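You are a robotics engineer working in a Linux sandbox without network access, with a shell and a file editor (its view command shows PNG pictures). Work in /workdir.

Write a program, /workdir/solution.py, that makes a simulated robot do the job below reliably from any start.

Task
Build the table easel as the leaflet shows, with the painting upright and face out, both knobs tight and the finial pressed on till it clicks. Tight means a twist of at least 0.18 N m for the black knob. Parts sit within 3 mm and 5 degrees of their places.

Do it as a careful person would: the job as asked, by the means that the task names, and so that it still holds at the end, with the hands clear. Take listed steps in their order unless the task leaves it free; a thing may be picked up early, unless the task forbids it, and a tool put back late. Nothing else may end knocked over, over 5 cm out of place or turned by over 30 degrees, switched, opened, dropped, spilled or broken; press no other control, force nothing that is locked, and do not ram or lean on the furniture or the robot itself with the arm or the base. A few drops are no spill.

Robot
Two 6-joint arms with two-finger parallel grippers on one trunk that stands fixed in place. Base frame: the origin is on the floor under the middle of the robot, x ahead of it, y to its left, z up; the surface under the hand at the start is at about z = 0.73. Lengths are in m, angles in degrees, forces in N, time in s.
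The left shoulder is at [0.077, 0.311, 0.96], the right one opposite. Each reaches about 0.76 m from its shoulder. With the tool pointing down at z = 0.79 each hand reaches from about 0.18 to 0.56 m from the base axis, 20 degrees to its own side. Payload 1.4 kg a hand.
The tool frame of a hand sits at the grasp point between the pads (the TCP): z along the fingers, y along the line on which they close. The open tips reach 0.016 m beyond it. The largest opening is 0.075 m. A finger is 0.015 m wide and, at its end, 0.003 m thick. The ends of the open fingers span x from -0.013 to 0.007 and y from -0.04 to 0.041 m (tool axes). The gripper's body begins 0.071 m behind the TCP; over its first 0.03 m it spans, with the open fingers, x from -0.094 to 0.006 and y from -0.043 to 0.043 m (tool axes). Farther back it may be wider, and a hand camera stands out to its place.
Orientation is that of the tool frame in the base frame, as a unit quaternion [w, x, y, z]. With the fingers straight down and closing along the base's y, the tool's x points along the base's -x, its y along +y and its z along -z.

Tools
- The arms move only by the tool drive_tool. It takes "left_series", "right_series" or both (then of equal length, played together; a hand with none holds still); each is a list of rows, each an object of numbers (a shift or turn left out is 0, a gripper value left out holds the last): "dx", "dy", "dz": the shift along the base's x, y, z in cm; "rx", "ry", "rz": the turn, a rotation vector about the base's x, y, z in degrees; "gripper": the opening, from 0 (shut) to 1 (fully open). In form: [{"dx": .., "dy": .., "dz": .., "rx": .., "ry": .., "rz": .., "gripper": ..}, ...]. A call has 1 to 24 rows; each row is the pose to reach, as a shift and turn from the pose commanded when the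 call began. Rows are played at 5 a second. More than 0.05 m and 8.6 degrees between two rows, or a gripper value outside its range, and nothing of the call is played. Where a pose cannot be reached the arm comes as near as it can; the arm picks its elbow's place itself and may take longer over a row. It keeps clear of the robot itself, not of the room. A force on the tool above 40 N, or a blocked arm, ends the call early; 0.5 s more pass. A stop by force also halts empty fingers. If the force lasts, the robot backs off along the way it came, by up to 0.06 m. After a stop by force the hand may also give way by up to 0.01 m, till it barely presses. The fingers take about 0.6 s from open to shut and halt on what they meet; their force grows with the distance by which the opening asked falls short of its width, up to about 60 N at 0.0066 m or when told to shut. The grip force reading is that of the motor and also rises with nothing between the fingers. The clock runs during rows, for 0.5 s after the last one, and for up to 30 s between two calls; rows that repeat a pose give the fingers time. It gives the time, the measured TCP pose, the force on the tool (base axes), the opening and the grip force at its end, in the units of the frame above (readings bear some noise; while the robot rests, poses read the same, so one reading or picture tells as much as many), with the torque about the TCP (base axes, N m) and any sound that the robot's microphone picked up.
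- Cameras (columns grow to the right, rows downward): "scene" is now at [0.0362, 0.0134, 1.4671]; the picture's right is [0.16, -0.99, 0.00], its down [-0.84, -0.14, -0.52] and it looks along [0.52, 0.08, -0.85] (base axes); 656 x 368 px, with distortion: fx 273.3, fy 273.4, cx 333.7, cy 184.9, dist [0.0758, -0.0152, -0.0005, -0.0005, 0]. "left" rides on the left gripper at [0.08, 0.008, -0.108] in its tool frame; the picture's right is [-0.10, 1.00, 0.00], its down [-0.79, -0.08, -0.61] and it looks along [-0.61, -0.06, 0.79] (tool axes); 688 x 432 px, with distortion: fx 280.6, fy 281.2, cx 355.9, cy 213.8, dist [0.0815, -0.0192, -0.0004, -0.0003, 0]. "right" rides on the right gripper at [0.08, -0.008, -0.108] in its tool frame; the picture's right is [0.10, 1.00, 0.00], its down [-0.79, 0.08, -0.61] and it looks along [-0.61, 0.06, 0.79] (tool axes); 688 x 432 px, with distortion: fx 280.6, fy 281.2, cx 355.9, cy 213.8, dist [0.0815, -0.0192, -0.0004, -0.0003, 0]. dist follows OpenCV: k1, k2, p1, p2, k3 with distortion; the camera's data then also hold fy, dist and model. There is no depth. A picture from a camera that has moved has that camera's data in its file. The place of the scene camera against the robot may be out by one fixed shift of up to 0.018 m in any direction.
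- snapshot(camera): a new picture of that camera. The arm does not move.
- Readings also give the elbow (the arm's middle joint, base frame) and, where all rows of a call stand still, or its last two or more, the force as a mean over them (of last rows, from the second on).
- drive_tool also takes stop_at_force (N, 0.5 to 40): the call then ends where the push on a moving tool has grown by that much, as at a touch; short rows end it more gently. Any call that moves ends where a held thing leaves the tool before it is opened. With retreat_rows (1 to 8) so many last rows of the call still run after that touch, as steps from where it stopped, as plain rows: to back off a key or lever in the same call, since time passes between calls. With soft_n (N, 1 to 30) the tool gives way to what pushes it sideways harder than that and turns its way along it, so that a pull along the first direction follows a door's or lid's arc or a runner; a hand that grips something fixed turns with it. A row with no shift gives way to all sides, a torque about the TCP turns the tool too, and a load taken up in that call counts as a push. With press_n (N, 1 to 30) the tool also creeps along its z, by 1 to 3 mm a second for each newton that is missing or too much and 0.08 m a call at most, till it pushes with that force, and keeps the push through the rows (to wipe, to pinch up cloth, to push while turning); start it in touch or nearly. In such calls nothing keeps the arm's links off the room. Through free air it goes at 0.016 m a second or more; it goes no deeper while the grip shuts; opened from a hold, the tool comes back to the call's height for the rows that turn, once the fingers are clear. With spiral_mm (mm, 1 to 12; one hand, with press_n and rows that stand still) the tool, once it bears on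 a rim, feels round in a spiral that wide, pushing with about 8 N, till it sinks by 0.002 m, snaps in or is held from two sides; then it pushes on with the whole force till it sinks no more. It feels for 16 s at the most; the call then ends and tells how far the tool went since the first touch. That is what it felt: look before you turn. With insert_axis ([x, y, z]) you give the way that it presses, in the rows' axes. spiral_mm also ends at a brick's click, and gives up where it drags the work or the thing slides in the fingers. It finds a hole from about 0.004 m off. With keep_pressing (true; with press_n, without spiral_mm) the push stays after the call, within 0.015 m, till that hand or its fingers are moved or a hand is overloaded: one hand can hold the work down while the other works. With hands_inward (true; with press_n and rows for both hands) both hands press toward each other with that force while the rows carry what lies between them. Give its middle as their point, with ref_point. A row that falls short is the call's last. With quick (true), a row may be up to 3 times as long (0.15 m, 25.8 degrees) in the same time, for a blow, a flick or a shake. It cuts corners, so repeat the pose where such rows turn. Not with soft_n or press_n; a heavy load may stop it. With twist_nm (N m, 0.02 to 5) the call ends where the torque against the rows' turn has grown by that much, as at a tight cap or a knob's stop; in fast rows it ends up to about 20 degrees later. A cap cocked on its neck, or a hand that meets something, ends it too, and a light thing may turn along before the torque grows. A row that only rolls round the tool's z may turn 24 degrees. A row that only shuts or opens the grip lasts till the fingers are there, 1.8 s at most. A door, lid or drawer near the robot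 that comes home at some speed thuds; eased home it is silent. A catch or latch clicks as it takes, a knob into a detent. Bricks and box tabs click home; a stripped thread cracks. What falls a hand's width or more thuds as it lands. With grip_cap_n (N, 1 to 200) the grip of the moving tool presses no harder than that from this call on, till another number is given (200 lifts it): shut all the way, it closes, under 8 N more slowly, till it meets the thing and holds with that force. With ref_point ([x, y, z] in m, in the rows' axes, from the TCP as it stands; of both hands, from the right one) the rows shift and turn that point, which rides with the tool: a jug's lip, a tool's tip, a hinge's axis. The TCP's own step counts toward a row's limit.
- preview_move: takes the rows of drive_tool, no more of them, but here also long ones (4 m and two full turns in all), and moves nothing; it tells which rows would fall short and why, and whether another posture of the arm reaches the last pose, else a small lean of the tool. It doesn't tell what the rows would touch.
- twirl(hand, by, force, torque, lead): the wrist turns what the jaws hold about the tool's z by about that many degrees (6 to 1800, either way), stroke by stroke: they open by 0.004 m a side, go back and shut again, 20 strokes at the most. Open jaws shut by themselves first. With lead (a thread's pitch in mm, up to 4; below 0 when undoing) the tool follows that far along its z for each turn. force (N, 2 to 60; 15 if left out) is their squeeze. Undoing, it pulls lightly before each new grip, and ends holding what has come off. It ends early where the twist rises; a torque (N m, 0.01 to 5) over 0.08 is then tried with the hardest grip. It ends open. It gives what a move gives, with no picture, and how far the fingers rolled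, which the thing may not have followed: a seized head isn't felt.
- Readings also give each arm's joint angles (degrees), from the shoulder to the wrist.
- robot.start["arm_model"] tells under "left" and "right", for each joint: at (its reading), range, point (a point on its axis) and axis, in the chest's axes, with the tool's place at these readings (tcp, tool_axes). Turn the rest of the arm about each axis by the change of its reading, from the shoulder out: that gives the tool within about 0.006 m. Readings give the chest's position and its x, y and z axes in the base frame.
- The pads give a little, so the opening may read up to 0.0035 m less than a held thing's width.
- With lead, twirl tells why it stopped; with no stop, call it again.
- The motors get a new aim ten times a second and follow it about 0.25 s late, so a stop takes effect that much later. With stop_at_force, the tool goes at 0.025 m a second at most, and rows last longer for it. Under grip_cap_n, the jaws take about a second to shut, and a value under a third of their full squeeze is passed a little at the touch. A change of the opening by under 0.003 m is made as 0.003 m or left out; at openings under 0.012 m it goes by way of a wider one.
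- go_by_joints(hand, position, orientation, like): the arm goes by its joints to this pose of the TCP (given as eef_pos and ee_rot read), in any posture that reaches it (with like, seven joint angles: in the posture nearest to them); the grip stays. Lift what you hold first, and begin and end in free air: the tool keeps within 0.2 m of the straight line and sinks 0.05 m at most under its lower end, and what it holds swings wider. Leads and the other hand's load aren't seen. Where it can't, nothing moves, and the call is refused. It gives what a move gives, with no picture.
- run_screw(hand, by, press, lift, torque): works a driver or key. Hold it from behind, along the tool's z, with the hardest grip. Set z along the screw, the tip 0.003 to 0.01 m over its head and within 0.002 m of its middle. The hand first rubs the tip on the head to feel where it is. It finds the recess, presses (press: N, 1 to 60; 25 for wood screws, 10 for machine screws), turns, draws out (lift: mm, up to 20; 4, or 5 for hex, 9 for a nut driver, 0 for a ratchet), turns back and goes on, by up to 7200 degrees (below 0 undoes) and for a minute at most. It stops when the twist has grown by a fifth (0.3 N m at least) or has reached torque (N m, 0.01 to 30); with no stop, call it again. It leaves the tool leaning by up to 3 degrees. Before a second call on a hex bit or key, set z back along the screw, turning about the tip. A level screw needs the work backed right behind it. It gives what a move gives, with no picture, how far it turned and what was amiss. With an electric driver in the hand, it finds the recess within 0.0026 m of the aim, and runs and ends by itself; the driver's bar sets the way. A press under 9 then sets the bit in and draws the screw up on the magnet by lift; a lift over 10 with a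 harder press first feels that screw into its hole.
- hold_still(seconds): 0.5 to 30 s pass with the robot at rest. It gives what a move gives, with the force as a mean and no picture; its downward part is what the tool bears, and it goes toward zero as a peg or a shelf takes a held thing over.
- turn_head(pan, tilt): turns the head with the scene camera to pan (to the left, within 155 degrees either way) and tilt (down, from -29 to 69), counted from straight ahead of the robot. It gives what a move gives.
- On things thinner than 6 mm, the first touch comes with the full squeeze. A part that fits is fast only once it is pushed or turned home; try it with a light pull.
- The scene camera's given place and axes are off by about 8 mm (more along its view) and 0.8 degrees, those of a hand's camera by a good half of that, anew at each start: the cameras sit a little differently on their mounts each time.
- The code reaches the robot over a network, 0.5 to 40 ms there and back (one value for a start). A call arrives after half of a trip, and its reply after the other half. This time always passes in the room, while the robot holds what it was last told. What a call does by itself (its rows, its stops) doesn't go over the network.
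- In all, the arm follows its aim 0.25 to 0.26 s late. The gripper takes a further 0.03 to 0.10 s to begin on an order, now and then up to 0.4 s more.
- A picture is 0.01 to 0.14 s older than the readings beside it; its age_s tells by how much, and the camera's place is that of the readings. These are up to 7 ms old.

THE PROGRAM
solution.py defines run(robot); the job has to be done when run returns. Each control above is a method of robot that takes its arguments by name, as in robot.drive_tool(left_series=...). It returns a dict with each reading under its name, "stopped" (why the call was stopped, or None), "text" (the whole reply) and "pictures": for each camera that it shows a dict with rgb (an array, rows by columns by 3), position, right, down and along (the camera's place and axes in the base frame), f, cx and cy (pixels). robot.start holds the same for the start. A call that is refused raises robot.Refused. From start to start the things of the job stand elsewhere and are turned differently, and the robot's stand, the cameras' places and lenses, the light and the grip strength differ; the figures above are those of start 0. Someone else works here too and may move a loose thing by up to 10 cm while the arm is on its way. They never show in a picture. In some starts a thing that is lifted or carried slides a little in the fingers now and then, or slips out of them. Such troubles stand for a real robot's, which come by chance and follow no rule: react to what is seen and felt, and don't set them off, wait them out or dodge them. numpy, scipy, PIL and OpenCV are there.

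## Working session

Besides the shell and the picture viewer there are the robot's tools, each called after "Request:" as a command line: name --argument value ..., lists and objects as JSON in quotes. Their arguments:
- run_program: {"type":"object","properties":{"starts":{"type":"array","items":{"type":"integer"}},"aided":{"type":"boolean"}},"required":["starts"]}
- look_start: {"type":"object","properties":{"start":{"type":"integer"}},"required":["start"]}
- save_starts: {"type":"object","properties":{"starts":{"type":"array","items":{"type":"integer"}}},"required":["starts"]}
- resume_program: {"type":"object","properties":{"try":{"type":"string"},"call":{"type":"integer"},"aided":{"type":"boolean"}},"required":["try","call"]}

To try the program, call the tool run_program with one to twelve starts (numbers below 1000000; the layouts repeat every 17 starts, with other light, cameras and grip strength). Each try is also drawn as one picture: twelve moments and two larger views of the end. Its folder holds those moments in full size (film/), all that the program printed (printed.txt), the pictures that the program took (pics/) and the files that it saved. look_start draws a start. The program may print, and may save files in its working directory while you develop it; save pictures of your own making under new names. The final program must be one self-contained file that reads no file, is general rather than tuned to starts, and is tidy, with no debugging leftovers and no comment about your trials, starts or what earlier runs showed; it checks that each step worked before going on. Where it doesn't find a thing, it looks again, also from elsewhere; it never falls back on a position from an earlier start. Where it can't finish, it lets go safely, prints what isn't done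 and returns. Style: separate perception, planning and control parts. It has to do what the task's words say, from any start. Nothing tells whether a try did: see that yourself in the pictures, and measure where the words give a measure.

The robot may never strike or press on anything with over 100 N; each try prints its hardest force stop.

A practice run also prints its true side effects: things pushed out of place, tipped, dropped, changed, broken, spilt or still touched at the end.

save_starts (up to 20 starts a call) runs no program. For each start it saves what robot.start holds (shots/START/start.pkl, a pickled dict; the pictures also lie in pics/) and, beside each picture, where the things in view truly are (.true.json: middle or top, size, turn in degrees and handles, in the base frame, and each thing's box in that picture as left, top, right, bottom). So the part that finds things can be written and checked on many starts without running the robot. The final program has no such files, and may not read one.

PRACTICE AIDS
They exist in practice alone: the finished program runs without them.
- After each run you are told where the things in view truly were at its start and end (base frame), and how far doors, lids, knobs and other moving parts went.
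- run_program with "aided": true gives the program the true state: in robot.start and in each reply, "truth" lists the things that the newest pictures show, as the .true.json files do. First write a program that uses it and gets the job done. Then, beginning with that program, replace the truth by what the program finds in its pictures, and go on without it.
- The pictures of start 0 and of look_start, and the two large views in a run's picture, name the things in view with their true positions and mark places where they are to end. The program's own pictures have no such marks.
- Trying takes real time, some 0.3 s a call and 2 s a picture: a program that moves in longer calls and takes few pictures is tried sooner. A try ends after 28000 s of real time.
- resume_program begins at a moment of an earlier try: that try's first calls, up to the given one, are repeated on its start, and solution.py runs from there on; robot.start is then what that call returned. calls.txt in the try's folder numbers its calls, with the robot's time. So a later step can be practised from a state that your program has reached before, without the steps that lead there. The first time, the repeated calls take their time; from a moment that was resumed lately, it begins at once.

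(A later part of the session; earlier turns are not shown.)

```bash
cd /workdir/dev; cat src/f1_world.py src/f2_view.py
```

```text
# ======================================================================
# Perception, part 3: the belief about arms, cameras and things (a Kalman filter)
# ======================================================================

def spread(shifts_mm, turns_deg):
    """A pose's covariance from standard deviations along and about its axes."""
    return np.diag(np.r_[np.broadcast_to(shifts_mm, 3) * MM, np.broadcast_to(turns_deg, 3) * DEG] ** 2)


def spread_at(T, reference, covariance):
    """A covariance that is given in the axes of `reference`, in those of T."""
    A = adjoint(inverse(T) @ reference)
    return A @ covariance @ A.T


class Node:
    """Something with an uncertain pose, given in the axes of its parent (None: the room)."""

    def __init__(self, slot, parent, local):
        self.slot, self.parent, self.local = slot, parent, local

    @property
    def pose(self):
        return self.local if self.parent is None else self.parent.pose @ self.local

    def slope(self, size):
        """Its step, in its own axes, per change of the filter's state: 6 x size."""
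        G = np.zeros((6, size)) if self.parent is None else adjoint(inverse(self.local)) @ self.parent.slope(size)
        G[:, self.slot] += np.eye(6)
        return G

    def correct(self, change):
        self.local = self.local @ nudge(change[self.slot])


class Thing(Node):
    def __init__(self, slot, kind):
        super().__init__(slot, None, None)
        self.kind, self.shape = kind, kind.shape
        self.place, self.width = None, 0.0

    @property
    def known(self):
        return self.local is not None

    @property
    def holder(self):
        return self.parent if isinstance(self.parent, Hand) else None

    @property
    def middle(self):
        return apply(self.pose, self.shape.middle)


class Hand:
    """Where a hand truly is: each joint is off its reading by a sum of five uncertain terms."""

    # Rows: fixed offset, bend per N m, play on gravity's side, play on the side it came from, the rest.
    USUAL = DEG * np.array([[0, 0, 0, 1.0, 0, 0], [0, 0.04, 0.04, 0.35, 0.35, 0.2], [0, 0, 0, 0.15, 0.1, 0.05],
                            [-0.12, -0.06, -0.02, -0.02, -0.07, -0.1], [0, 0, 0, 0, 0, 0]])
    DOUBT = DEG * np.array([[0.7, 0.8, 0.8, 2.0, 2.0, 2.2], [0, 0.04, 0.06, 0.2, 0.3, 0.3], [0, 0, 0, 0.1, 0.1, 0.1],
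                            [0.05, 0.05, 0.05, 0.05, 0.05, 0.05], [0.07, 0.06, 0.07, 0.08, 0.09, 0.09]])

    def __init__(self, slot, name):
        self.slot, self.name = slot, name
        self.local = self.USUAL.copy()
        self.q, self.came_from, self.opening, self.load = None, np.zeros(6), FULL_OPENING, 0.0
        self.camera, self.lens, self._cache = None, None, (None,)

    def terms(self, q, came_from=0.0):
        torques = gravity_torques(self.name, q, self.load)
        ones = np.ones_like(torques)
        return np.stack([ones, torques, np.tanh(torques / 0.04), came_from * ones, ones], -2)

    def true_joints(self, q, came_from=0.0):
        return q + np.sum(self.terms(q, came_from) * self.local, -2)

    def joints_to_reach(self, T, came_from=0.0):
        """The joint readings at which the tool truly is at T."""
        true = joints_for(self.name, T)
        near = true - self.local[0]
        return near + true - self.true_joints(near, came_from)

    def _now(self):
        key = (self.q.tobytes(), self.came_from.tobytes(), self.local.tobytes(), self.load)
        if key != self._cache[0]:
            terms = self.terms(self.q, self.came_from)
            true = self.q + np.sum(terms * self.local, 0)
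            self._cache = key, link_frames(self.name, true), (jacobian(self.name, true)[:, None] * terms).reshape(6, -1)
        return self._cache

    @property
    def frames(self):
        return self._now()[1]

    @property
    def pose(self):
        return self.frames[6]

    def slope(self, size):
        G = np.zeros((6, size))
        G[:, self.slot] = self._now()[2]
        return G

    def correct(self, change):
        self.local = self.local + change[self.slot].reshape(5, 6)


class World:
    """All nodes, with one covariance over their errors."""

    def __init__(self):
        self.cov, self.nodes = np.zeros((0, 0)), []
        self.room = [(TRUNK, np.eye(4))]
        self.hands = {name: self._add(Hand, np.diag(Hand.DOUBT.ravel() ** 2), name) for name in HANDS}
        for name, hand in self.hands.items():
            hand.camera = self._add(Node, spread((3, 3, 5.5), 0.35), hand, CAMERA_MOUNT[name])
        self.head, self.lens = (self._add(Node, np.zeros((6, 6)), None, np.eye(4)) for _ in range(2))
        self.things = [self._add(Thing, np.zeros((6, 6)), kind)
                       for name, kind in KINDS.items() for _ in range(HOW_MANY[name])]

    def _add(self, node_type, covariance, *arguments):
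        size = len(self.cov)
        self.cov = block_diag(self.cov, covariance)
        self.nodes.append(node_type(slice(size, len(self.cov)), *arguments))
        return self.nodes[-1]

    def all(self, name):
        return [thing for thing in self.things if thing.kind.name == name]

    def one(self, name):
        return self.all(name)[0]

    def other(self, hand):
        return self.hands[OTHER[hand.name]]

    def at(self, step):
        return next((thing for thing in self.things if thing.place is step), None)

    def held_by(self, hand):
        return next((thing for thing in self.things if thing.parent is hand), None)

    def values(self):
        return [node.local for node in self.nodes]

    def restore(self, values):
        for node, local in zip(self.nodes, values):
            node.local = local

    def correct(self, change):
        for node in self.nodes:
            if node.local is not None:
                node.correct(change)

    def put(self, node, T, covariance, parent=None, tied_to=None):
        """Sets a node's pose anew. With `tied_to`, it also shares that node's present error."""
        node.parent, node.local = parent, T if parent is None else inverse(parent.pose) @ T
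        G = np.zeros((6, len(self.cov)))
        if tied_to is not None:
            G = self.slope(tied_to, None, T) - (0 if parent is None else self.slope(parent, None, T))
        shared = G @ self.cov
        self.cov[node.slot, :], self.cov[:, node.slot] = shared, shared.T
        self.cov[node.slot, node.slot] = shared @ G.T + covariance

    def relabel(self, thing, motion):
        """Describes a thing by one of its look-alike poses."""
        thing.local, A = thing.local @ motion, adjoint(inverse(motion))
        self.cov[thing.slot, :] = A @ self.cov[thing.slot, :]
        self.cov[:, thing.slot] = self.cov[:, thing.slot] @ A.T

    def forget(self, thing):
        self.put(thing, None, np.zeros((6, 6)))

    def loosen(self, node, covariance):
        self.cov[node.slot, node.slot] += covariance

    def slope(self, node, seen_from, T=None):
        """The step of a node against another (or the room), in the axes of T, per change of the state."""
        back = inverse(node.pose if T is None else T)
        G = adjoint(back @ node.pose) @ node.slope(len(self.cov))
        return G if seen_from is None else G - adjoint(back @ seen_from.pose) @ seen_from.slope(len(self.cov))

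    def doubt(self, node, seen_from, T=None):
        G = self.slope(node, seen_from, T)
        return G @ self.cov @ G.T

    def assume(self, node, T, covariance, axes):
        """Takes in that a node is at T along and about some of T's axes."""
        G, miss = self.slope(node, None, T)[axes], -step_between(T, node.pose)[axes]
        gain = self.cov @ G.T @ np.linalg.inv(G @ self.cov @ G.T + covariance[np.ix_(axes, axes)])
        self.correct(gain @ miss)
        self.cov = self.cov - gain @ G @ self.cov

    def arm_moved(self, hand, q, came_from):
        """Takes in new joint readings; what was known of the last term fades with the way gone."""
        if hand.q is not None:
            way = np.abs(q - hand.q)
            kept = np.exp(-0.15 * np.minimum(way / DEG, 1) - np.linalg.norm(way) / (40 * DEG))
            rest = np.arange(hand.slot.stop - 6, hand.slot.stop)
            hand.local = np.r_[hand.local[:4], hand.local[4:] * kept]
            self.cov[rest, :] *= kept[:, None]
            self.cov[:, rest] *= kept
            self.cov[rest, rest] += (1 - kept ** 2) * Hand.DOUBT[4] ** 2
        hand.q, hand.came_from = q, came_from


# ======================================================================
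# Perception, part 4: matching the belief to a picture
# ======================================================================

@dataclass(eq=False)
class Fit:
    """A match of some nodes to a picture, not yet taken into the covariance."""
    values: list
    change: np.ndarray
    slope: np.ndarray
    information: np.ndarray
    surprise: float
    edge_share: dict
    colour_share: dict
    amount: dict

    def holds(self, node):
        return self.amount[node] >= 5 and self.merit(node) > 0.52 and self.colour_share[node] > 0.35

    def merit(self, node):
        return 0.65 * self.edge_share[node] + 0.35 * self.colour_share[node]

    @property
    def worth(self):
        return sum(math.sqrt(amount) * (self.merit(node) - 0.3) for node, amount in self.amount.items()) - 0.02 * self.surprise


class View:
    """A picture together with the camera that took it."""

    def __init__(self, world, picture, camera):
        self.world, self.picture, self.camera = world, picture, camera
        self.random = np.random.default_rng(0)
        self.aim()

    def aim(self, shake=spread(0.1, 0.02)):
        self.world.put(self.world.lens, self.camera.pose, shake, self.camera)

    @property
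    def pose(self):
        return self.world.lens.pose

    def scene(self):
        """The nodes, and their (shape, pose in the camera's axes) pairs."""
        back = inverse(self.pose)
        items = [(thing, thing.shape, thing.pose) for thing in self.world.things if thing.known]
        for hand in self.world.hands.values():
            items += [(hand, shape, T) for shape, T in arm_shapes(hand.frames, hand.opening)
                      if shape is not CAMERA_SHAPE or hand.camera is not self.camera]
        return [node for node, _, _ in items], [(shape, back @ T) for _, shape, T in items]

    def render(self, nodes, spacing=4.0):
        """The visible edge and skin samples of the nodes, with `owner` counting in `nodes`."""
        owners, placed = self.scene()
        wanted = [i for i, node in enumerate(owners) if node in nodes and placed[i][0].trust.any()]
        wanted = [i for i in wanted if isinstance(owners[i], Thing) or placed[i][0] in FINGER_SHAPES.values()]
        edges = visible_edges(self.picture, placed, wanted, self.pose[2, :3], spacing)
        skin = visible_skin(self.picture, placed, wanted, edges)
        to_node = np.array([inverse(node.pose) @ self.pose for node in nodes])
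        for samples in (edges, skin):
            samples.owner = np.array([nodes.index(owners[i]) for i in samples.owner], int)
            samples.local = transform_each(to_node[samples.owner], samples.point)
        return edges, skin

    def follow(self, samples, nodes):
        """Moves the samples' pixels to the present belief; gives their change per step of their node (n x 2 x 6)."""
        back = inverse(self.pose)
        T = np.array([back @ node.pose for node in nodes])[samples.owner]
        samples.point = transform_each(T, samples.local)
        samples.pixel = self.picture.project(samples.point)
        by_shift = self.picture.pixel_slopes(samples.point) @ T[:, :3, :3]
        return np.concatenate([by_shift, np.cross(samples.local[:, None], by_shift)], 2)

    def slopes(self, nodes):
        return np.array([self.world.slope(node, self.world.lens) for node in nodes])

    @staticmethod
    def edge_weights(edges):
        """Many samples on one edge tell little more than a few."""
        _, which, count = np.unique(edges.line, return_inverse=True, return_counts=True)
        return edges.trust / np.sqrt(1 + count[which] / 5)

    def edge_noise(self, edges):
        """The variance of a found edge, in pixels, from the picture and from the model."""
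        return 0.3 ** 2 + (0.3 * MM * self.picture.focal[0] / edges.point[:, 2]) ** 2

    def promise(self, nodes):
        """The covariance that a good match of the nodes would leave."""
        edges, _ = self.render(nodes)
        if len(edges) < 5:
            return self.world.cov
        rows = np.einsum("ni,nij->nj", edges.normal, self.follow(edges, nodes))
        weight = (edges.owner == np.arange(len(nodes))[:, None]) * 0.6 * self.edge_weights(edges) ** 2 / self.edge_noise(edges)
        information = block_diag(*((rows.T * weight[:, None]) @ rows))
        return self.narrowed(self.slopes(nodes).reshape(len(information), -1), information)

    def narrowed(self, slope, information):
        shared = self.world.cov @ slope.T
        gain = np.linalg.solve(np.eye(len(slope)) + information @ slope @ shared, information)
        covariance = self.world.cov - shared @ gain @ shared.T
        return (covariance + covariance.T) / 2

    def guesses(self, nodes, edges, skin, count=3):
        """Changes of the state, within its doubt, that bring the nodes onto their likeness in the picture."""
        weight = np.r_[self.edge_weights(edges), np.zeros(len(skin))]
        for k in range(len(nodes)):
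            mine = np.flatnonzero(skin.owner == k)
            weight[len(edges) + mine] = 0.6 * weight[:len(edges)][edges.owner == k].sum() / max(len(mine), 8)
        layer = np.r_[direction_of(edges.normal), DIRECTIONS + skin.colour]
        samples = Samples(**{key: np.concatenate([getattr(edges, key), getattr(skin, key)]) for key in ("local", "owner")})
        use = self.random.permutation(len(samples))[:320]
        samples, layer, weight = samples.pick(use), layer[use], (weight[use] / weight[use].sum()).astype(np.float32)
        variances, axes = np.linalg.eigh(self.world.cov)
        root = axes * np.sqrt(np.maximum(variances, 0))
        moves = self.follow(samples, nodes) @ (self.slopes(nodes) @ root)[samples.owner]
        _, sizes, modes = np.linalg.svd((moves * np.sqrt(weight)[:, None, None]).reshape(-1, len(root)), full_matrices=False)
        sizes = sizes[:max(1, min(7, np.sum(sizes > 0.6)))]
        if sizes[0] < 0.8:
            return [np.zeros(len(root))]
        modes = modes[:len(sizes)].T
        moves = (moves @ modes).reshape(-1, len(sizes)).T.astype(np.float32)
        slacks = [s for s in (8, 4, 2, 1) if s == 1 or np.prod(np.maximum(2.5 * sizes / s, 1)) > 25]
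        best, width = np.zeros((1, len(sizes))), np.full(len(sizes), 1.3)
        for slack in [slacks[0]] + slacks + [1, 0]:
            tries = np.r_[best, best[self.random.integers(len(best), size=1500)] + width * self.random.normal(size=(1500, len(sizes)))]
            pixels = samples.pixel.astype(np.float32) + (tries.astype(np.float32) @ moves).reshape(len(tries), -1, 2)
            score = self.picture.score(pixels, layer, weight, slack) - 0.003 * np.sum(tries ** 2, 1)
            best = tries[distinct(tries * sizes, score, max(slack, 1) * 0.8, 14 if slack > 1 else 6)]
            width = np.minimum(max(slack, 1) * 0.6 / sizes, 0.8)
        apart = distinct(best * sizes, -np.arange(len(best)), 2.5, count)
        return list(best[apart] @ (root @ modes).T)

    def settle(self, nodes, change, scales):
        """Starts from a change of the state and draws the nodes' edges onto those of the picture."""
        world, before = self.world, self.world.values()
        world.correct(change)
        edges, skin = self.render(nodes)
        weight = self.edge_weights(edges) ** 2
        member = (edges.owner == np.arange(len(nodes))[:, None]).astype(float)
        for scale in scales:
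            rows = np.einsum("ni,nij->nj", edges.normal, self.follow(edges, nodes))
            miss, quality = nearest_edges(self.picture, edges, scale)
            w = member * weight * quality / self.edge_noise(edges) / (1 + (miss / (0.7 * scale)) ** 2) ** 2 / max(1, scale / 1.5) ** 2
            information = block_diag(*((rows.T * w[:, None]) @ rows))
            slope = self.slopes(nodes).reshape(6 * len(nodes), -1)
            shared = world.cov @ slope.T
            pull = np.linalg.solve(np.eye(len(slope)) + information @ slope @ shared,
                                   ((w * miss) @ rows).ravel() + information @ slope @ change)
            world.correct(shared @ pull - change)
            change = shared @ pull
        self.follow(edges, nodes)
        self.follow(skin, nodes)
        miss, quality = nearest_edges(self.picture, edges, 1.0)
        weight = member * self.edge_weights(edges)
        close = quality * np.exp(-0.5 * miss ** 2 / (0.8 ** 2 + (0.4 * MM * self.picture.focal[0] / edges.point[:, 2]) ** 2))
        coloured = self.picture.colour_agreement(skin)
        fit = Fit(world.values(), change, slope, information, float(pull @ slope @ change),
                  dict(zip(nodes, weight @ close / (weight.sum(1) + 1e-9))),
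                  {node: (coloured[skin.owner == k].sum() + 0.6) / (np.sum(skin.owner == k) + 1) for k, node in enumerate(nodes)},
                  dict(zip(nodes, weight.sum(1))))
        world.restore(before)
        return fit

    def best_fit(self, nodes):
        edges, skin = self.render(nodes)
        if len(edges) < 5:
            return None
        scales = (3, 2, 1.5, 1) if len(nodes) > 1 else (2, 1.5, 1, 1)
        return max((self.settle(nodes, guess, scales) for guess in self.guesses(nodes, edges, skin)), key=lambda fit: fit.worth)

    def accept(self, fit):
        self.world.restore(fit.values)
        self.world.cov = self.narrowed(fit.slope, fit.information)

    def own_blur(self, thing):
        """By how many pixels the thing's own doubt, apart from the camera's, may move it."""
        own = np.sqrt(np.diag(self.world.cov[thing.slot, thing.slot]))
        distance = np.linalg.norm(thing.middle - self.pose[:3, 3])
        return (own[:3].max() + own[3:].max() * thing.shape.radius / 2) * self.picture.focal[0] / distance

    def block_own_hand(self):
        """Keeps the camera's own fingers from passing for anything else."""
        owners, placed = self.scene()
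        own = [pair for node, pair in zip(owners, placed) if node is self.camera.parent]
        self.picture.block(own[:3])

    def match_fingers(self):
        fit = self.best_fit([self.camera.parent])
        if fit and fit.edge_share[self.camera.parent] > 0.5:
            self.accept(fit)

    def match(self, things):
        """Updates the belief from these things. Tells, for each one that is in view, whether it is as believed."""
        self.block_own_hand()
        things = [thing for thing in things if thing.known]
        if not things:
            return {}
        edges, _ = self.render(things)
        amount = dict(zip(things, np.bincount(edges.owner, self.edge_weights(edges), len(things))))
        things = sorted((thing for thing in things if amount[thing] >= 5), key=amount.get, reverse=True)
        found = dict.fromkeys(things, False)
        fit = self.best_fit(things) if len(things) > 1 else None
        sure = [thing for thing in things if fit and fit.holds(thing)]
        sure = [thing for thing in sure if self.own_blur(thing) < 2.5] or sure[:1]
        if sure:
            self.accept(fit if sure == things else self.settle(sure, fit.change, (1.5, 1)))
            found.update(dict.fromkeys(sure, True))
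        for thing in things:
            if not found[thing]:
                fit = self.best_fit([thing])
                found[thing] = bool(fit and fit.holds(thing))
                if found[thing]:
                    self.accept(fit)
                elif not fit or fit.amount[thing] < 5:
                    del found[thing]
        return found


def distinct(points, score, gap, count):
    """The indices of the best points that lie at least `gap` apart."""
    order, chosen = np.argsort(-score)[:60 * count], []
    while len(order) and len(chosen) < count:
        chosen.append(order[0])
        order = order[np.linalg.norm(points[order] - points[order[0]], axis=1) > gap]
    return chosen
```

```bash
cd /workdir/dev; cat src/h_space.py src/i_motion.py src/j_routes.py
```

```text
# ======================================================================
# Planning, part 1: obstacles and grasps
# ======================================================================

class Space:
    """The obstacles of one moment, from (shape, pose) pairs."""

    def __init__(self, placed):
        self.solids = []
        for shape, T in placed:
            for solid in shape.solids:
                corners, normals = apply(T, solid.corners), solid.planes[:, :3] @ T[:3, :3].T
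                self.solids.append((corners.min(0), corners.max(0), normals.T.astype(np.float32),
                                    (solid.planes[:, 3] - normals @ T[:3, 3]).astype(np.float32)))

    def clearance(self, balls, enough=0.03, table=True):
        """For each set of balls (... x m x 4), about how far it is from any obstacle, up to `enough`."""
        flat = balls.reshape(-1, 4).astype(np.float32)
        x, y, z, r = np.ascontiguousarray(flat.T)
        gap = np.minimum(z - r - TABLE_Z, enough) if table else np.full(len(r), enough)
        reach = r + enough
        lows, highs = (x - reach, y - reach, z - reach), (x + reach, y + reach, z + reach)
        least, most = np.array([a.min(initial=9) for a in lows]), np.array([a.max(initial=-9) for a in highs])
        for low, high, normals, offsets in self.solids:
            if np.any(least > high) or np.any(most < low):
                continue
            near = np.flatnonzero((lows[2] < high[2]) & (lows[1] < high[1]) & (highs[1] > low[1]))
            near = near[(lows[0][near] < high[0]) & (highs[0][near] > low[0]) & (highs[2][near] > low[2])]
            gap[near] = np.minimum(gap[near], (flat[near, :3] @ normals + offsets).max(1, initial=-9) - r[near])
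        return gap.reshape(balls.shape[:-1]).min(-1)


@dataclass(eq=False)
class Grasps:
    """Parallel arrays: the tool's pose in the part's axes, the width gripped, and a cost."""
    tool: np.ndarray
    width: np.ndarray
    cost: np.ndarray

    def __len__(self):
        return len(self.cost)

    def pick(self, which):
        return Grasps(self.tool[which], self.width[which], self.cost[which])

    def costing(self, cost):
        """Those with a finite cost, cheapest first."""
        return Grasps(self.tool, self.width, cost).pick(np.argsort(cost)[:np.isfinite(cost).sum()])

    def variety(self, count):
        """Some of the first ones, no two of them much alike."""
        traits = np.c_[self.tool[:, :3, 3] / 0.03, self.tool[:, :3, 2] / 0.35, self.tool[:, :3, 1] / 0.5]
        return self.pick(np.array(distinct(traits, -self.cost, 1.0, count), int))

    def moved(self, motions):
        """Each of them after each of the motions."""
        tools = (motions[None] @ self.tool[:, None]).reshape(-1, 4, 4)
        return Grasps(tools, np.repeat(self.width, len(motions)), np.repeat(self.cost, len(motions)))


# Where on the pad a grip's middle may lie (x and z in mm), and at what cost.
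PAD_SPOTS = ((-5, 2, 0.0), (-3, 7, 0.25), (-1, 10.5, 0.7), (0, 13, 1.1), (3, 12.8, 1.3))


@functools.cache
def grasps_of(kind):
    """All the ways in which a hand can hold that kind of part."""
    tools, widths, costs = [], [], []
    own = Space([(kind.shape, np.eye(4))])
    for middle, axis, width, cost in kind.grips:
        start = frame(axis, X if abs(axis[2]) > 0.9 else Z, np.multiply(middle, MM))
        for flip, (x, z, pad_cost) in itertools.product((1,) if kind.is_round and axis[2] == 0 else (1, -1), PAD_SPOTS):
            around = np.array([start @ turn_z(a) @ turn_x(flip * 90 * DEG) @ turn_y(90 * DEG) @ at_mm(-x, 0, -z)
                               for a in np.arange(0, 360, 7.5) * DEG])
            balls = place_balls(around, hand_balls((width + 8) * MM))
            fits = own.clearance(balls, table=False) > 2 * MM
            tools += list(around[fits])
            widths += [width * MM] * fits.sum()
            costs += [cost + pad_cost] * fits.sum()
    return Grasps(np.array(tools), np.array(widths), np.array(costs))


# ======================================================================
# Planning, part 2: paths, and places from which to look
# ======================================================================

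PARKED = np.array([-30, 0, 92, 78, 90, -20]) * DEG
JOINT_REACH = np.array([0.45, 0.5, 0.4, 0.28, 0.22, 0.13])
LEEWAY = 18 * MM


class Setback(Exception):
    """Something did not go as planned; the message tells what."""


class MotionPlanner:
    def __init__(self, world):
        self.world = world
        self.random = np.random.default_rng(0)

    def space(self, without=None, arm=None, more=()):
        """The room and all things at rest, maybe without one of them and with one arm and its load."""
        things = [thing for thing in self.world.things if thing.known and thing is not without and thing.holder in (None, arm)]
        placed = self.world.room + [(thing.shape, thing.pose) for thing in things] + list(more)
        return Space(placed + (arm_shapes(arm.frames, arm.opening) if arm else []))

    def body(self, hand):
        """The balls of a hand and of what it holds."""
        held = self.world.held_by(hand)
        return np.concatenate([hand_balls(hand.opening)] + ([place_balls(held.local, held.kind.balls)] if held else []))

    def clearance(self, hand, q, space, table=True):
        return space.clearance(arm_balls(link_frames(hand.name, hand.true_joints(q)), self.body(hand)), table=table)

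    def detours(self, hand, start, goal, count):
        """Postures to go by: the two ends lifted and drawn back, and others between and around them."""
        normal = self.random.normal
        tools = tool_at(hand.name, np.array([start, goal]))[self.random.integers(2, size=count)]
        back = np.abs(normal(size=(count, 1))) * 0.06 * tools[:, :3, 2]
        aside = np.c_[normal(size=(count, 2)) * 0.04, np.abs(normal(size=count)) * 0.15]
        tools[:, :3, 3] += aside * self.random.random((count, 1)) - back
        between = start + self.random.random((count, 1)) * (goal - start)
        between += self.random.random((count, 1)) * (PARKED - between) * (0, 1, 1, 0.5, 0.5, 0) + normal(size=(count, 6)) * 15 * DEG
        postures = np.r_[joints_for(hand.name, tools), between]
        return postures[joint_room(postures) > 3 * DEG]

    def path(self, hand, goal):
        """Postures between which the arm can go straight to the goal, clear of everything, or None."""
        if not np.all(np.isfinite(goal)):
            raise Setback(f"the {hand.name} arm cannot reach that far")
        space = self.space(arm=self.world.other(hand))
        nodes = np.array([hand.q, goal])
        at_ends = self.clearance(hand, nodes, space)

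        def is_free(a, b, leeway):
            count = 2 + int(np.abs(nodes[a] - nodes[b]) @ JOINT_REACH / 0.012)
            postures = np.linspace(nodes[a], nodes[b], count)
            away = np.linalg.norm((postures[:, None] - nodes[:2]) * JOINT_REACH, axis=2)
            needed = np.minimum((at_ends - 1.5 * MM + 6 * leeway * away).min(1), leeway)
            return all(np.all(self.clearance(hand, postures[k::4], space) > needed[k::4]) for k in range(min(4, count)))

        verdicts = {}
        for count, leeway in ((30, LEEWAY), (70, LEEWAY), (100, 0.7 * LEEWAY), (150, 0.45 * LEEWAY)):
            more = self.detours(hand, hand.q, goal, count)
            nodes = np.r_[nodes, more[self.clearance(hand, more, space) > leeway]]
            verdicts = {edge: free for edge, free in verdicts.items() if free}
            lengths = np.linalg.norm((nodes[:, None] - nodes) * JOINT_REACH, axis=2) + 0.03
            for _ in range(3 * count):
                for (a, b), free in verdicts.items():
                    lengths[a, b] = lengths[b, a] = lengths[a, b] if free else 0
                before = dijkstra(lengths, indices=1, return_predecessors=True)[1]
                if before[0] < 0:
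                    break
                way = [0]
                while way[-1] != 1:
                    way.append(before[way[-1]])
                for edge in zip(way, way[1:]):
                    if edge not in verdicts:
                        verdicts[edge] = is_free(*edge, leeway)
                    if not verdicts[edge]:
                        break
                else:
                    return nodes[way[1:]]
        return None

    def outlooks(self, hand, focus, space, distances, count):
        """Free postures, unlike each other, in which the hand's camera has the focus in plain sight."""
        tries = 6000
        toward = unit(self.random.normal(size=(tries, 3)))
        toward[:, 2] = np.abs(toward[:, 2])
        distance = self.random.uniform(*distances, (tries, 1))
        aside = np.c_[self.random.uniform(-0.5, 0.5, tries), self.random.uniform(-0.5, -0.1, tries), np.ones(tries)]
        cameras = frame(-toward, self.random.normal(size=(tries, 3)), focus + toward * distance) @ inverse(frame(aside, X))
        postures = joints_for(hand.name, cameras @ inverse(hand.camera.local)) - hand.local[0]
        good = np.flatnonzero(joint_room(postures) > 5 * DEG)[:900]
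        sight = focus + toward[good, None] * np.linspace(0.045, distance[good, 0], 10, axis=1)[..., None]
        good = good[space.clearance(np.concatenate([sight, np.zeros(sight.shape[:2] + (1,))], 2)) > 3 * MM]
        good = good[self.clearance(hand, postures[good], space) > 1.4 * LEEWAY] if len(good) else good
        effort = distance[good, 0] + 0.05 * np.linalg.norm((postures[good] - hand.q) * JOINT_REACH, axis=1)
        return postures[good[distinct(toward[good], -effort, 0.3, count)]]

    def best_outlook(self, hand, nodes, focus, doubt, space, distances=(0.13, 0.27)):
        """The posture whose picture of the nodes would leave the least doubt(covariance), and that doubt."""
        now, best = hand.q, (None, math.inf)
        for posture in [now] + list(self.outlooks(hand, focus, space, distances, 14)):
            hand.q = posture
            view = View(self.world, hand.lens, hand.camera)
            view.aim(spread(0.7, 0.15))
            left = doubt(view.promise(nodes)) * (1 + 0.3 * np.linalg.norm((posture - now) * JOINT_REACH))
            best = min(best, (posture, left), key=lambda pair: pair[1])
        hand.q = now
        return best
# ======================================================================
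# Planning, part 3: which hand takes a part how, and whether it has to change hands
# ======================================================================

BACK_OFF = 40 * MM
STAND_OFF = 22 * MM
TAKING_SLACK = 12 * MM
LEAVING_SLACK = 7 * MM


@dataclass(eq=False)
class Berth:
    """Where a part is taken or put: its pose (or several), the shift that brings it clear, and extra costs."""
    pose: np.ndarray
    clear: np.ndarray
    slack: float
    weigh: object = None
    grasps: dict = None


@dataclass(eq=False)
class Route:
    """The grasp to begin with, and the part's next pose: its goal, a meeting with the other hand, or the table."""
    cost: float
    hand: Hand
    grasp: Grasps
    then: str
    pose: np.ndarray
    next_grasp: Grasps = None


def resting(T, kind):
    return Berth(T, Z * (0.045 if kind.name == "painting" else 0.03), TAKING_SLACK)


def stroke_lengths(cost):
    """For each spin of a round part, how many further ones, clockwise, are workable too."""
    workable, length = np.isfinite(cost), np.zeros(cost.shape, int)
    for k in range(1, 14):
        workable = workable & np.isfinite(np.roll(cost, k, axis=-2))
        length += workable
    return length


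def goal_of(step, easel):
    """The berth at which a step's part is let go."""
    out = easel[:3, :3] @ step.out

    def weigh(tools, cost):
        slant = 1 + tools[..., :3, 2] @ out
        if step.kind.name == "knob":
            length = stroke_lengths(cost)
            return np.where(length >= 4, cost + 10 / np.maximum(length, 1) + 2 * slant, np.inf)
        return cost + 3 * slant if step.kind.name == "finial" else cost

    return Berth(easel @ step.lifted(0), out * (step.travel + STAND_OFF), LEAVING_SLACK, weigh)


def room_cost(room):
    return 0.9 * np.exp(-room / (12 * DEG))


def cheapest(routes):
    return min((route for route in routes if route), key=lambda route: route.cost, default=None)


class RoutePlanner(MotionPlanner):
    def rate(self, hand, kind, grasps, berth, space, lenient=False):
        """The cost of working at the berth, for each of its poses, each look-alike pose and each grasp."""
        tools = berth.pose[..., None, None, :, :] @ kind.alike()[:, None] @ grasps.tool
        flat, width = tools.reshape(-1, 4, 4), np.broadcast_to(grasps.width, tools.shape[:-2]).ravel()
        count = math.ceil(np.linalg.norm(berth.clear) / 0.03)
        stations = [(np.eye(4), shift(z=-back), berth.slack) for back in (0, BACK_OFF)]
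        stations += [(shift(*berth.clear * k / count), np.eye(4), 0.0) for k in range(count, 0, -1)]
        room, gap = np.full((2, len(flat)), np.inf)
        live = np.arange(len(flat))
        for before, after, _ in stations[:3]:
            postures = joints_for(hand.name, before @ flat[live] @ after) - hand.local[0]
            room[live] = np.minimum(room[live], joint_room(postures))
            live = live[room[live] > (0.5 if lenient else 4) * DEG]
        for every, (before, after, slack) in itertools.product((7, 1), stations):
            for across in np.unique(width[live]):
                some = live[width[live] == across]
                frames = link_frames(hand.name, joints_for(hand.name, before @ flat[some] @ after))
                balls = hand_balls(min(across + slack, FULL_OPENING))[::-every]
                gap[some] = np.minimum(gap[some], space.clearance(arm_balls(frames, balls), 0.012))
            live = live[gap[live] > (-1.5 if lenient else 1.0) * MM]
        cost = np.full(len(flat), np.inf)
        cost[live] = room_cost(room[live]) + 1.2 * np.exp(-gap[live] / (2.5 * MM))
        cost = cost.reshape(tools.shape[:-2])
        return berth.weigh(tools, cost) if berth.weigh else cost

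    def takers(self, thing, space):
        """For each hand, the grasps by which it can take the part where it lies, or the one it has."""
        if thing.holder:
            grasp = Grasps(inverse(thing.local)[None], np.array([thing.width]), np.zeros(1))
            return {hand: grasp.pick(slice(int(hand is thing.holder))) for hand in self.world.hands.values()}
        grasps, alike, found = grasps_of(thing.kind), thing.kind.alike(), {}
        for hand in self.world.hands.values():
            cost = self.rate(hand, thing.kind, grasps, resting(thing.pose, thing.kind), space)
            found[hand] = Grasps(alike[cost.argmin(0)] @ grasps.tool, grasps.width, None).costing(grasps.cost + cost.min(0))
        return found

    def finishers(self, kind, goal, space):
        """For each hand, the grasps by which it can put the part at the goal."""
        if goal.grasps is None:
            grasps = grasps_of(kind)
            goal.grasps = {hand: grasps.costing(grasps.cost + self.rate(hand, kind, grasps, goal, space).min(0))
                           for hand in self.world.hands.values()}
        return goal.grasps

    def direct(self, hand, kind, grasps, goal, space, lenient):
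        if not len(grasps):
            return None
        cost = self.rate(hand, kind, grasps, goal, space, lenient) + grasps.cost
        like, best = np.unravel_index(cost.argmin(), cost.shape)
        if np.isfinite(cost.min()):
            return Route(cost.min(), hand, grasps.pick([best]), "goal", goal.pose @ kind.alike()[like])

    @functools.cache
    def meeting_postures(self, hand):
        """Postures that put a hand where the other one can come, too."""
        postures = self.random.uniform(JOINT_LOW, JOINT_HIGH, (400000, 6))
        postures = postures[(joint_room(postures) > 14 * DEG) & (np.abs(postures[:, 0] - 25 * DEG) < 65 * DEG)]
        x, y, z = tool_at(hand.name, postures)[:, :3, 3].T
        return postures[(np.abs(x - 0.4) < 0.16) & (np.abs(y) < 0.25) & (np.abs(z - 1.0) < 0.17)][:2500]

    def by_other_hand(self, giver, kind, gives, takes, space):
        """The best way to pass the part from one hand to the other."""
        taker, drawn_back = self.world.other(giver), shift(z=-BACK_OFF)
        if not len(gives) or not len(takes):
            return None
        postures = self.meeting_postures(giver)
        postures = postures[space.clearance(arm_balls(link_frames(giver.name, postures), hand_balls(0.05)[::-3]), 0.05) > 2.5 * LEEWAY]
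        tools = tool_at(giver.name, postures)
        own_room = np.minimum(joint_room(postures), joint_room(joints_for(giver.name, tools @ drawn_back)))
        gives, takes = gives.variety(24), takes.variety(60).moved(kind.alike(30 * DEG))
        options = []
        for a, (give, width, cost) in enumerate(zip(gives.tool, gives.width, gives.cost)):
            hand = Space(hand_shapes(give, width + LEAVING_SLACK))
            gap = np.array([hand.clearance(place_balls(takes.tool, hand_balls(across + TAKING_SLACK)), 0.02, table=False)
                            for across in (takes.width.min(), takes.width.max())]).min(0)
            fitting = takes.costing(np.where(gap > 4 * MM, takes.cost + np.exp(-gap / (8 * MM)), np.inf)).variety(10)
            for b, take in enumerate(fitting.tool):
                second = tools @ inverse(give) @ take
                room = np.minimum(own_room, joint_room(joints_for(taker.name, second)))
                live = np.flatnonzero(room > 7 * DEG)
                room = np.minimum(room[live], joint_room(joints_for(taker.name, second[live] @ drawn_back)))
                live, room = live[room > 7 * DEG], room[room > 7 * DEG]
                total = cost + fitting.cost[b] + room_cost(room) + 2 * (tools[live, 2, 3] - 0.85)
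                options += [(total[k], a, fitting.pick([b]), live[k]) for k in np.argsort(total)[:4]]
        for cost, a, take, k in sorted(options, key=lambda option: option[0])[:120]:
            part = tools[k] @ inverse(gives.tool[a])
            frames = link_frames(taker.name, joints_for(taker.name, part @ take.tool @ np.array([np.eye(4), drawn_back])))
            first = Space(arm_shapes(link_frames(giver.name, postures[k]), gives.width[a])[2:])
            balls = arm_balls(frames, hand_balls(FULL_OPENING))
            if (min(space.clearance(balls, 0.05).min(), space.clearance(place_balls(part, kind.balls), 0.05)) > 2 * LEEWAY
                    and first.clearance(arm_balls(frames, BODY_BALLS)).min() > 12 * MM):
                return Route(cost + 2.0, giver, gives.pick([a]), "other hand", part, take)

    def free_spots(self, kind, space, count):
        """Poses in which the part could lie on the bare table."""
        spots = np.array([shift(x, y, TABLE_Z) @ turn_z(yaw) @ kind.rests[int(rest * kind.steady)] for x, y, yaw, rest in
                          self.random.uniform((0.22, -0.45, 0, 0), (0.52, 0.45, 2 * math.pi, 1), (12 * count, 4))])
        return spots[space.clearance(place_balls(spots, kind.balls), table=False) > 0.02][:count]

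    def by_table(self, kind, takers, finishers, space):
        """The best way to put the part down so that it can be taken anew, if possible by one of the finishers."""
        spots = self.free_spots(kind, space, 30 if kind.is_round else 150)
        if not len(spots):
            return None
        berth, onward, routes = resting(spots, kind), np.full(len(spots), 12.0), []
        for hand, grasps in finishers.items():
            if len(grasps):
                grasps = grasps.variety(20)
                onward = np.minimum(onward, (self.rate(hand, kind, grasps, berth, space) + grasps.cost).min((1, 2)))
        for hand, grasps in takers.items():
            if len(grasps):
                grasps = grasps.variety(20)
                cost = self.rate(hand, kind, grasps, berth, space) + grasps.cost + onward[:, None, None]
                spot, like, best = np.unravel_index(cost.argmin(), cost.shape)
                if np.isfinite(cost.min()):
                    routes.append(Route(cost.min() + 1.5, hand, grasps.pick([best]), "table", spots[spot] @ kind.alike()[like]))
        return cheapest(routes)

    def route(self, thing, goal):
        """The best way to get the part from where it is to the goal."""
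        kind, space = thing.kind, self.space(without=thing)
        takers = self.takers(thing, space)
        best = cheapest(self.direct(hand, kind, grasps, goal, space, thing.holder is not None) for hand, grasps in takers.items())
        if best is None or (best.cost > 4.5 and not thing.holder):
            finishers = self.finishers(kind, goal, space)
            best = cheapest([best, self.by_table(kind, takers, finishers, space)] + [
                self.by_other_hand(hand, kind, grasps, finishers[self.world.other(hand)], space)
                for hand, grasps in takers.items() if kind.passable])
        if best is None:
            raise Setback(f"no hand can reach the {kind.name}")
        return best
```

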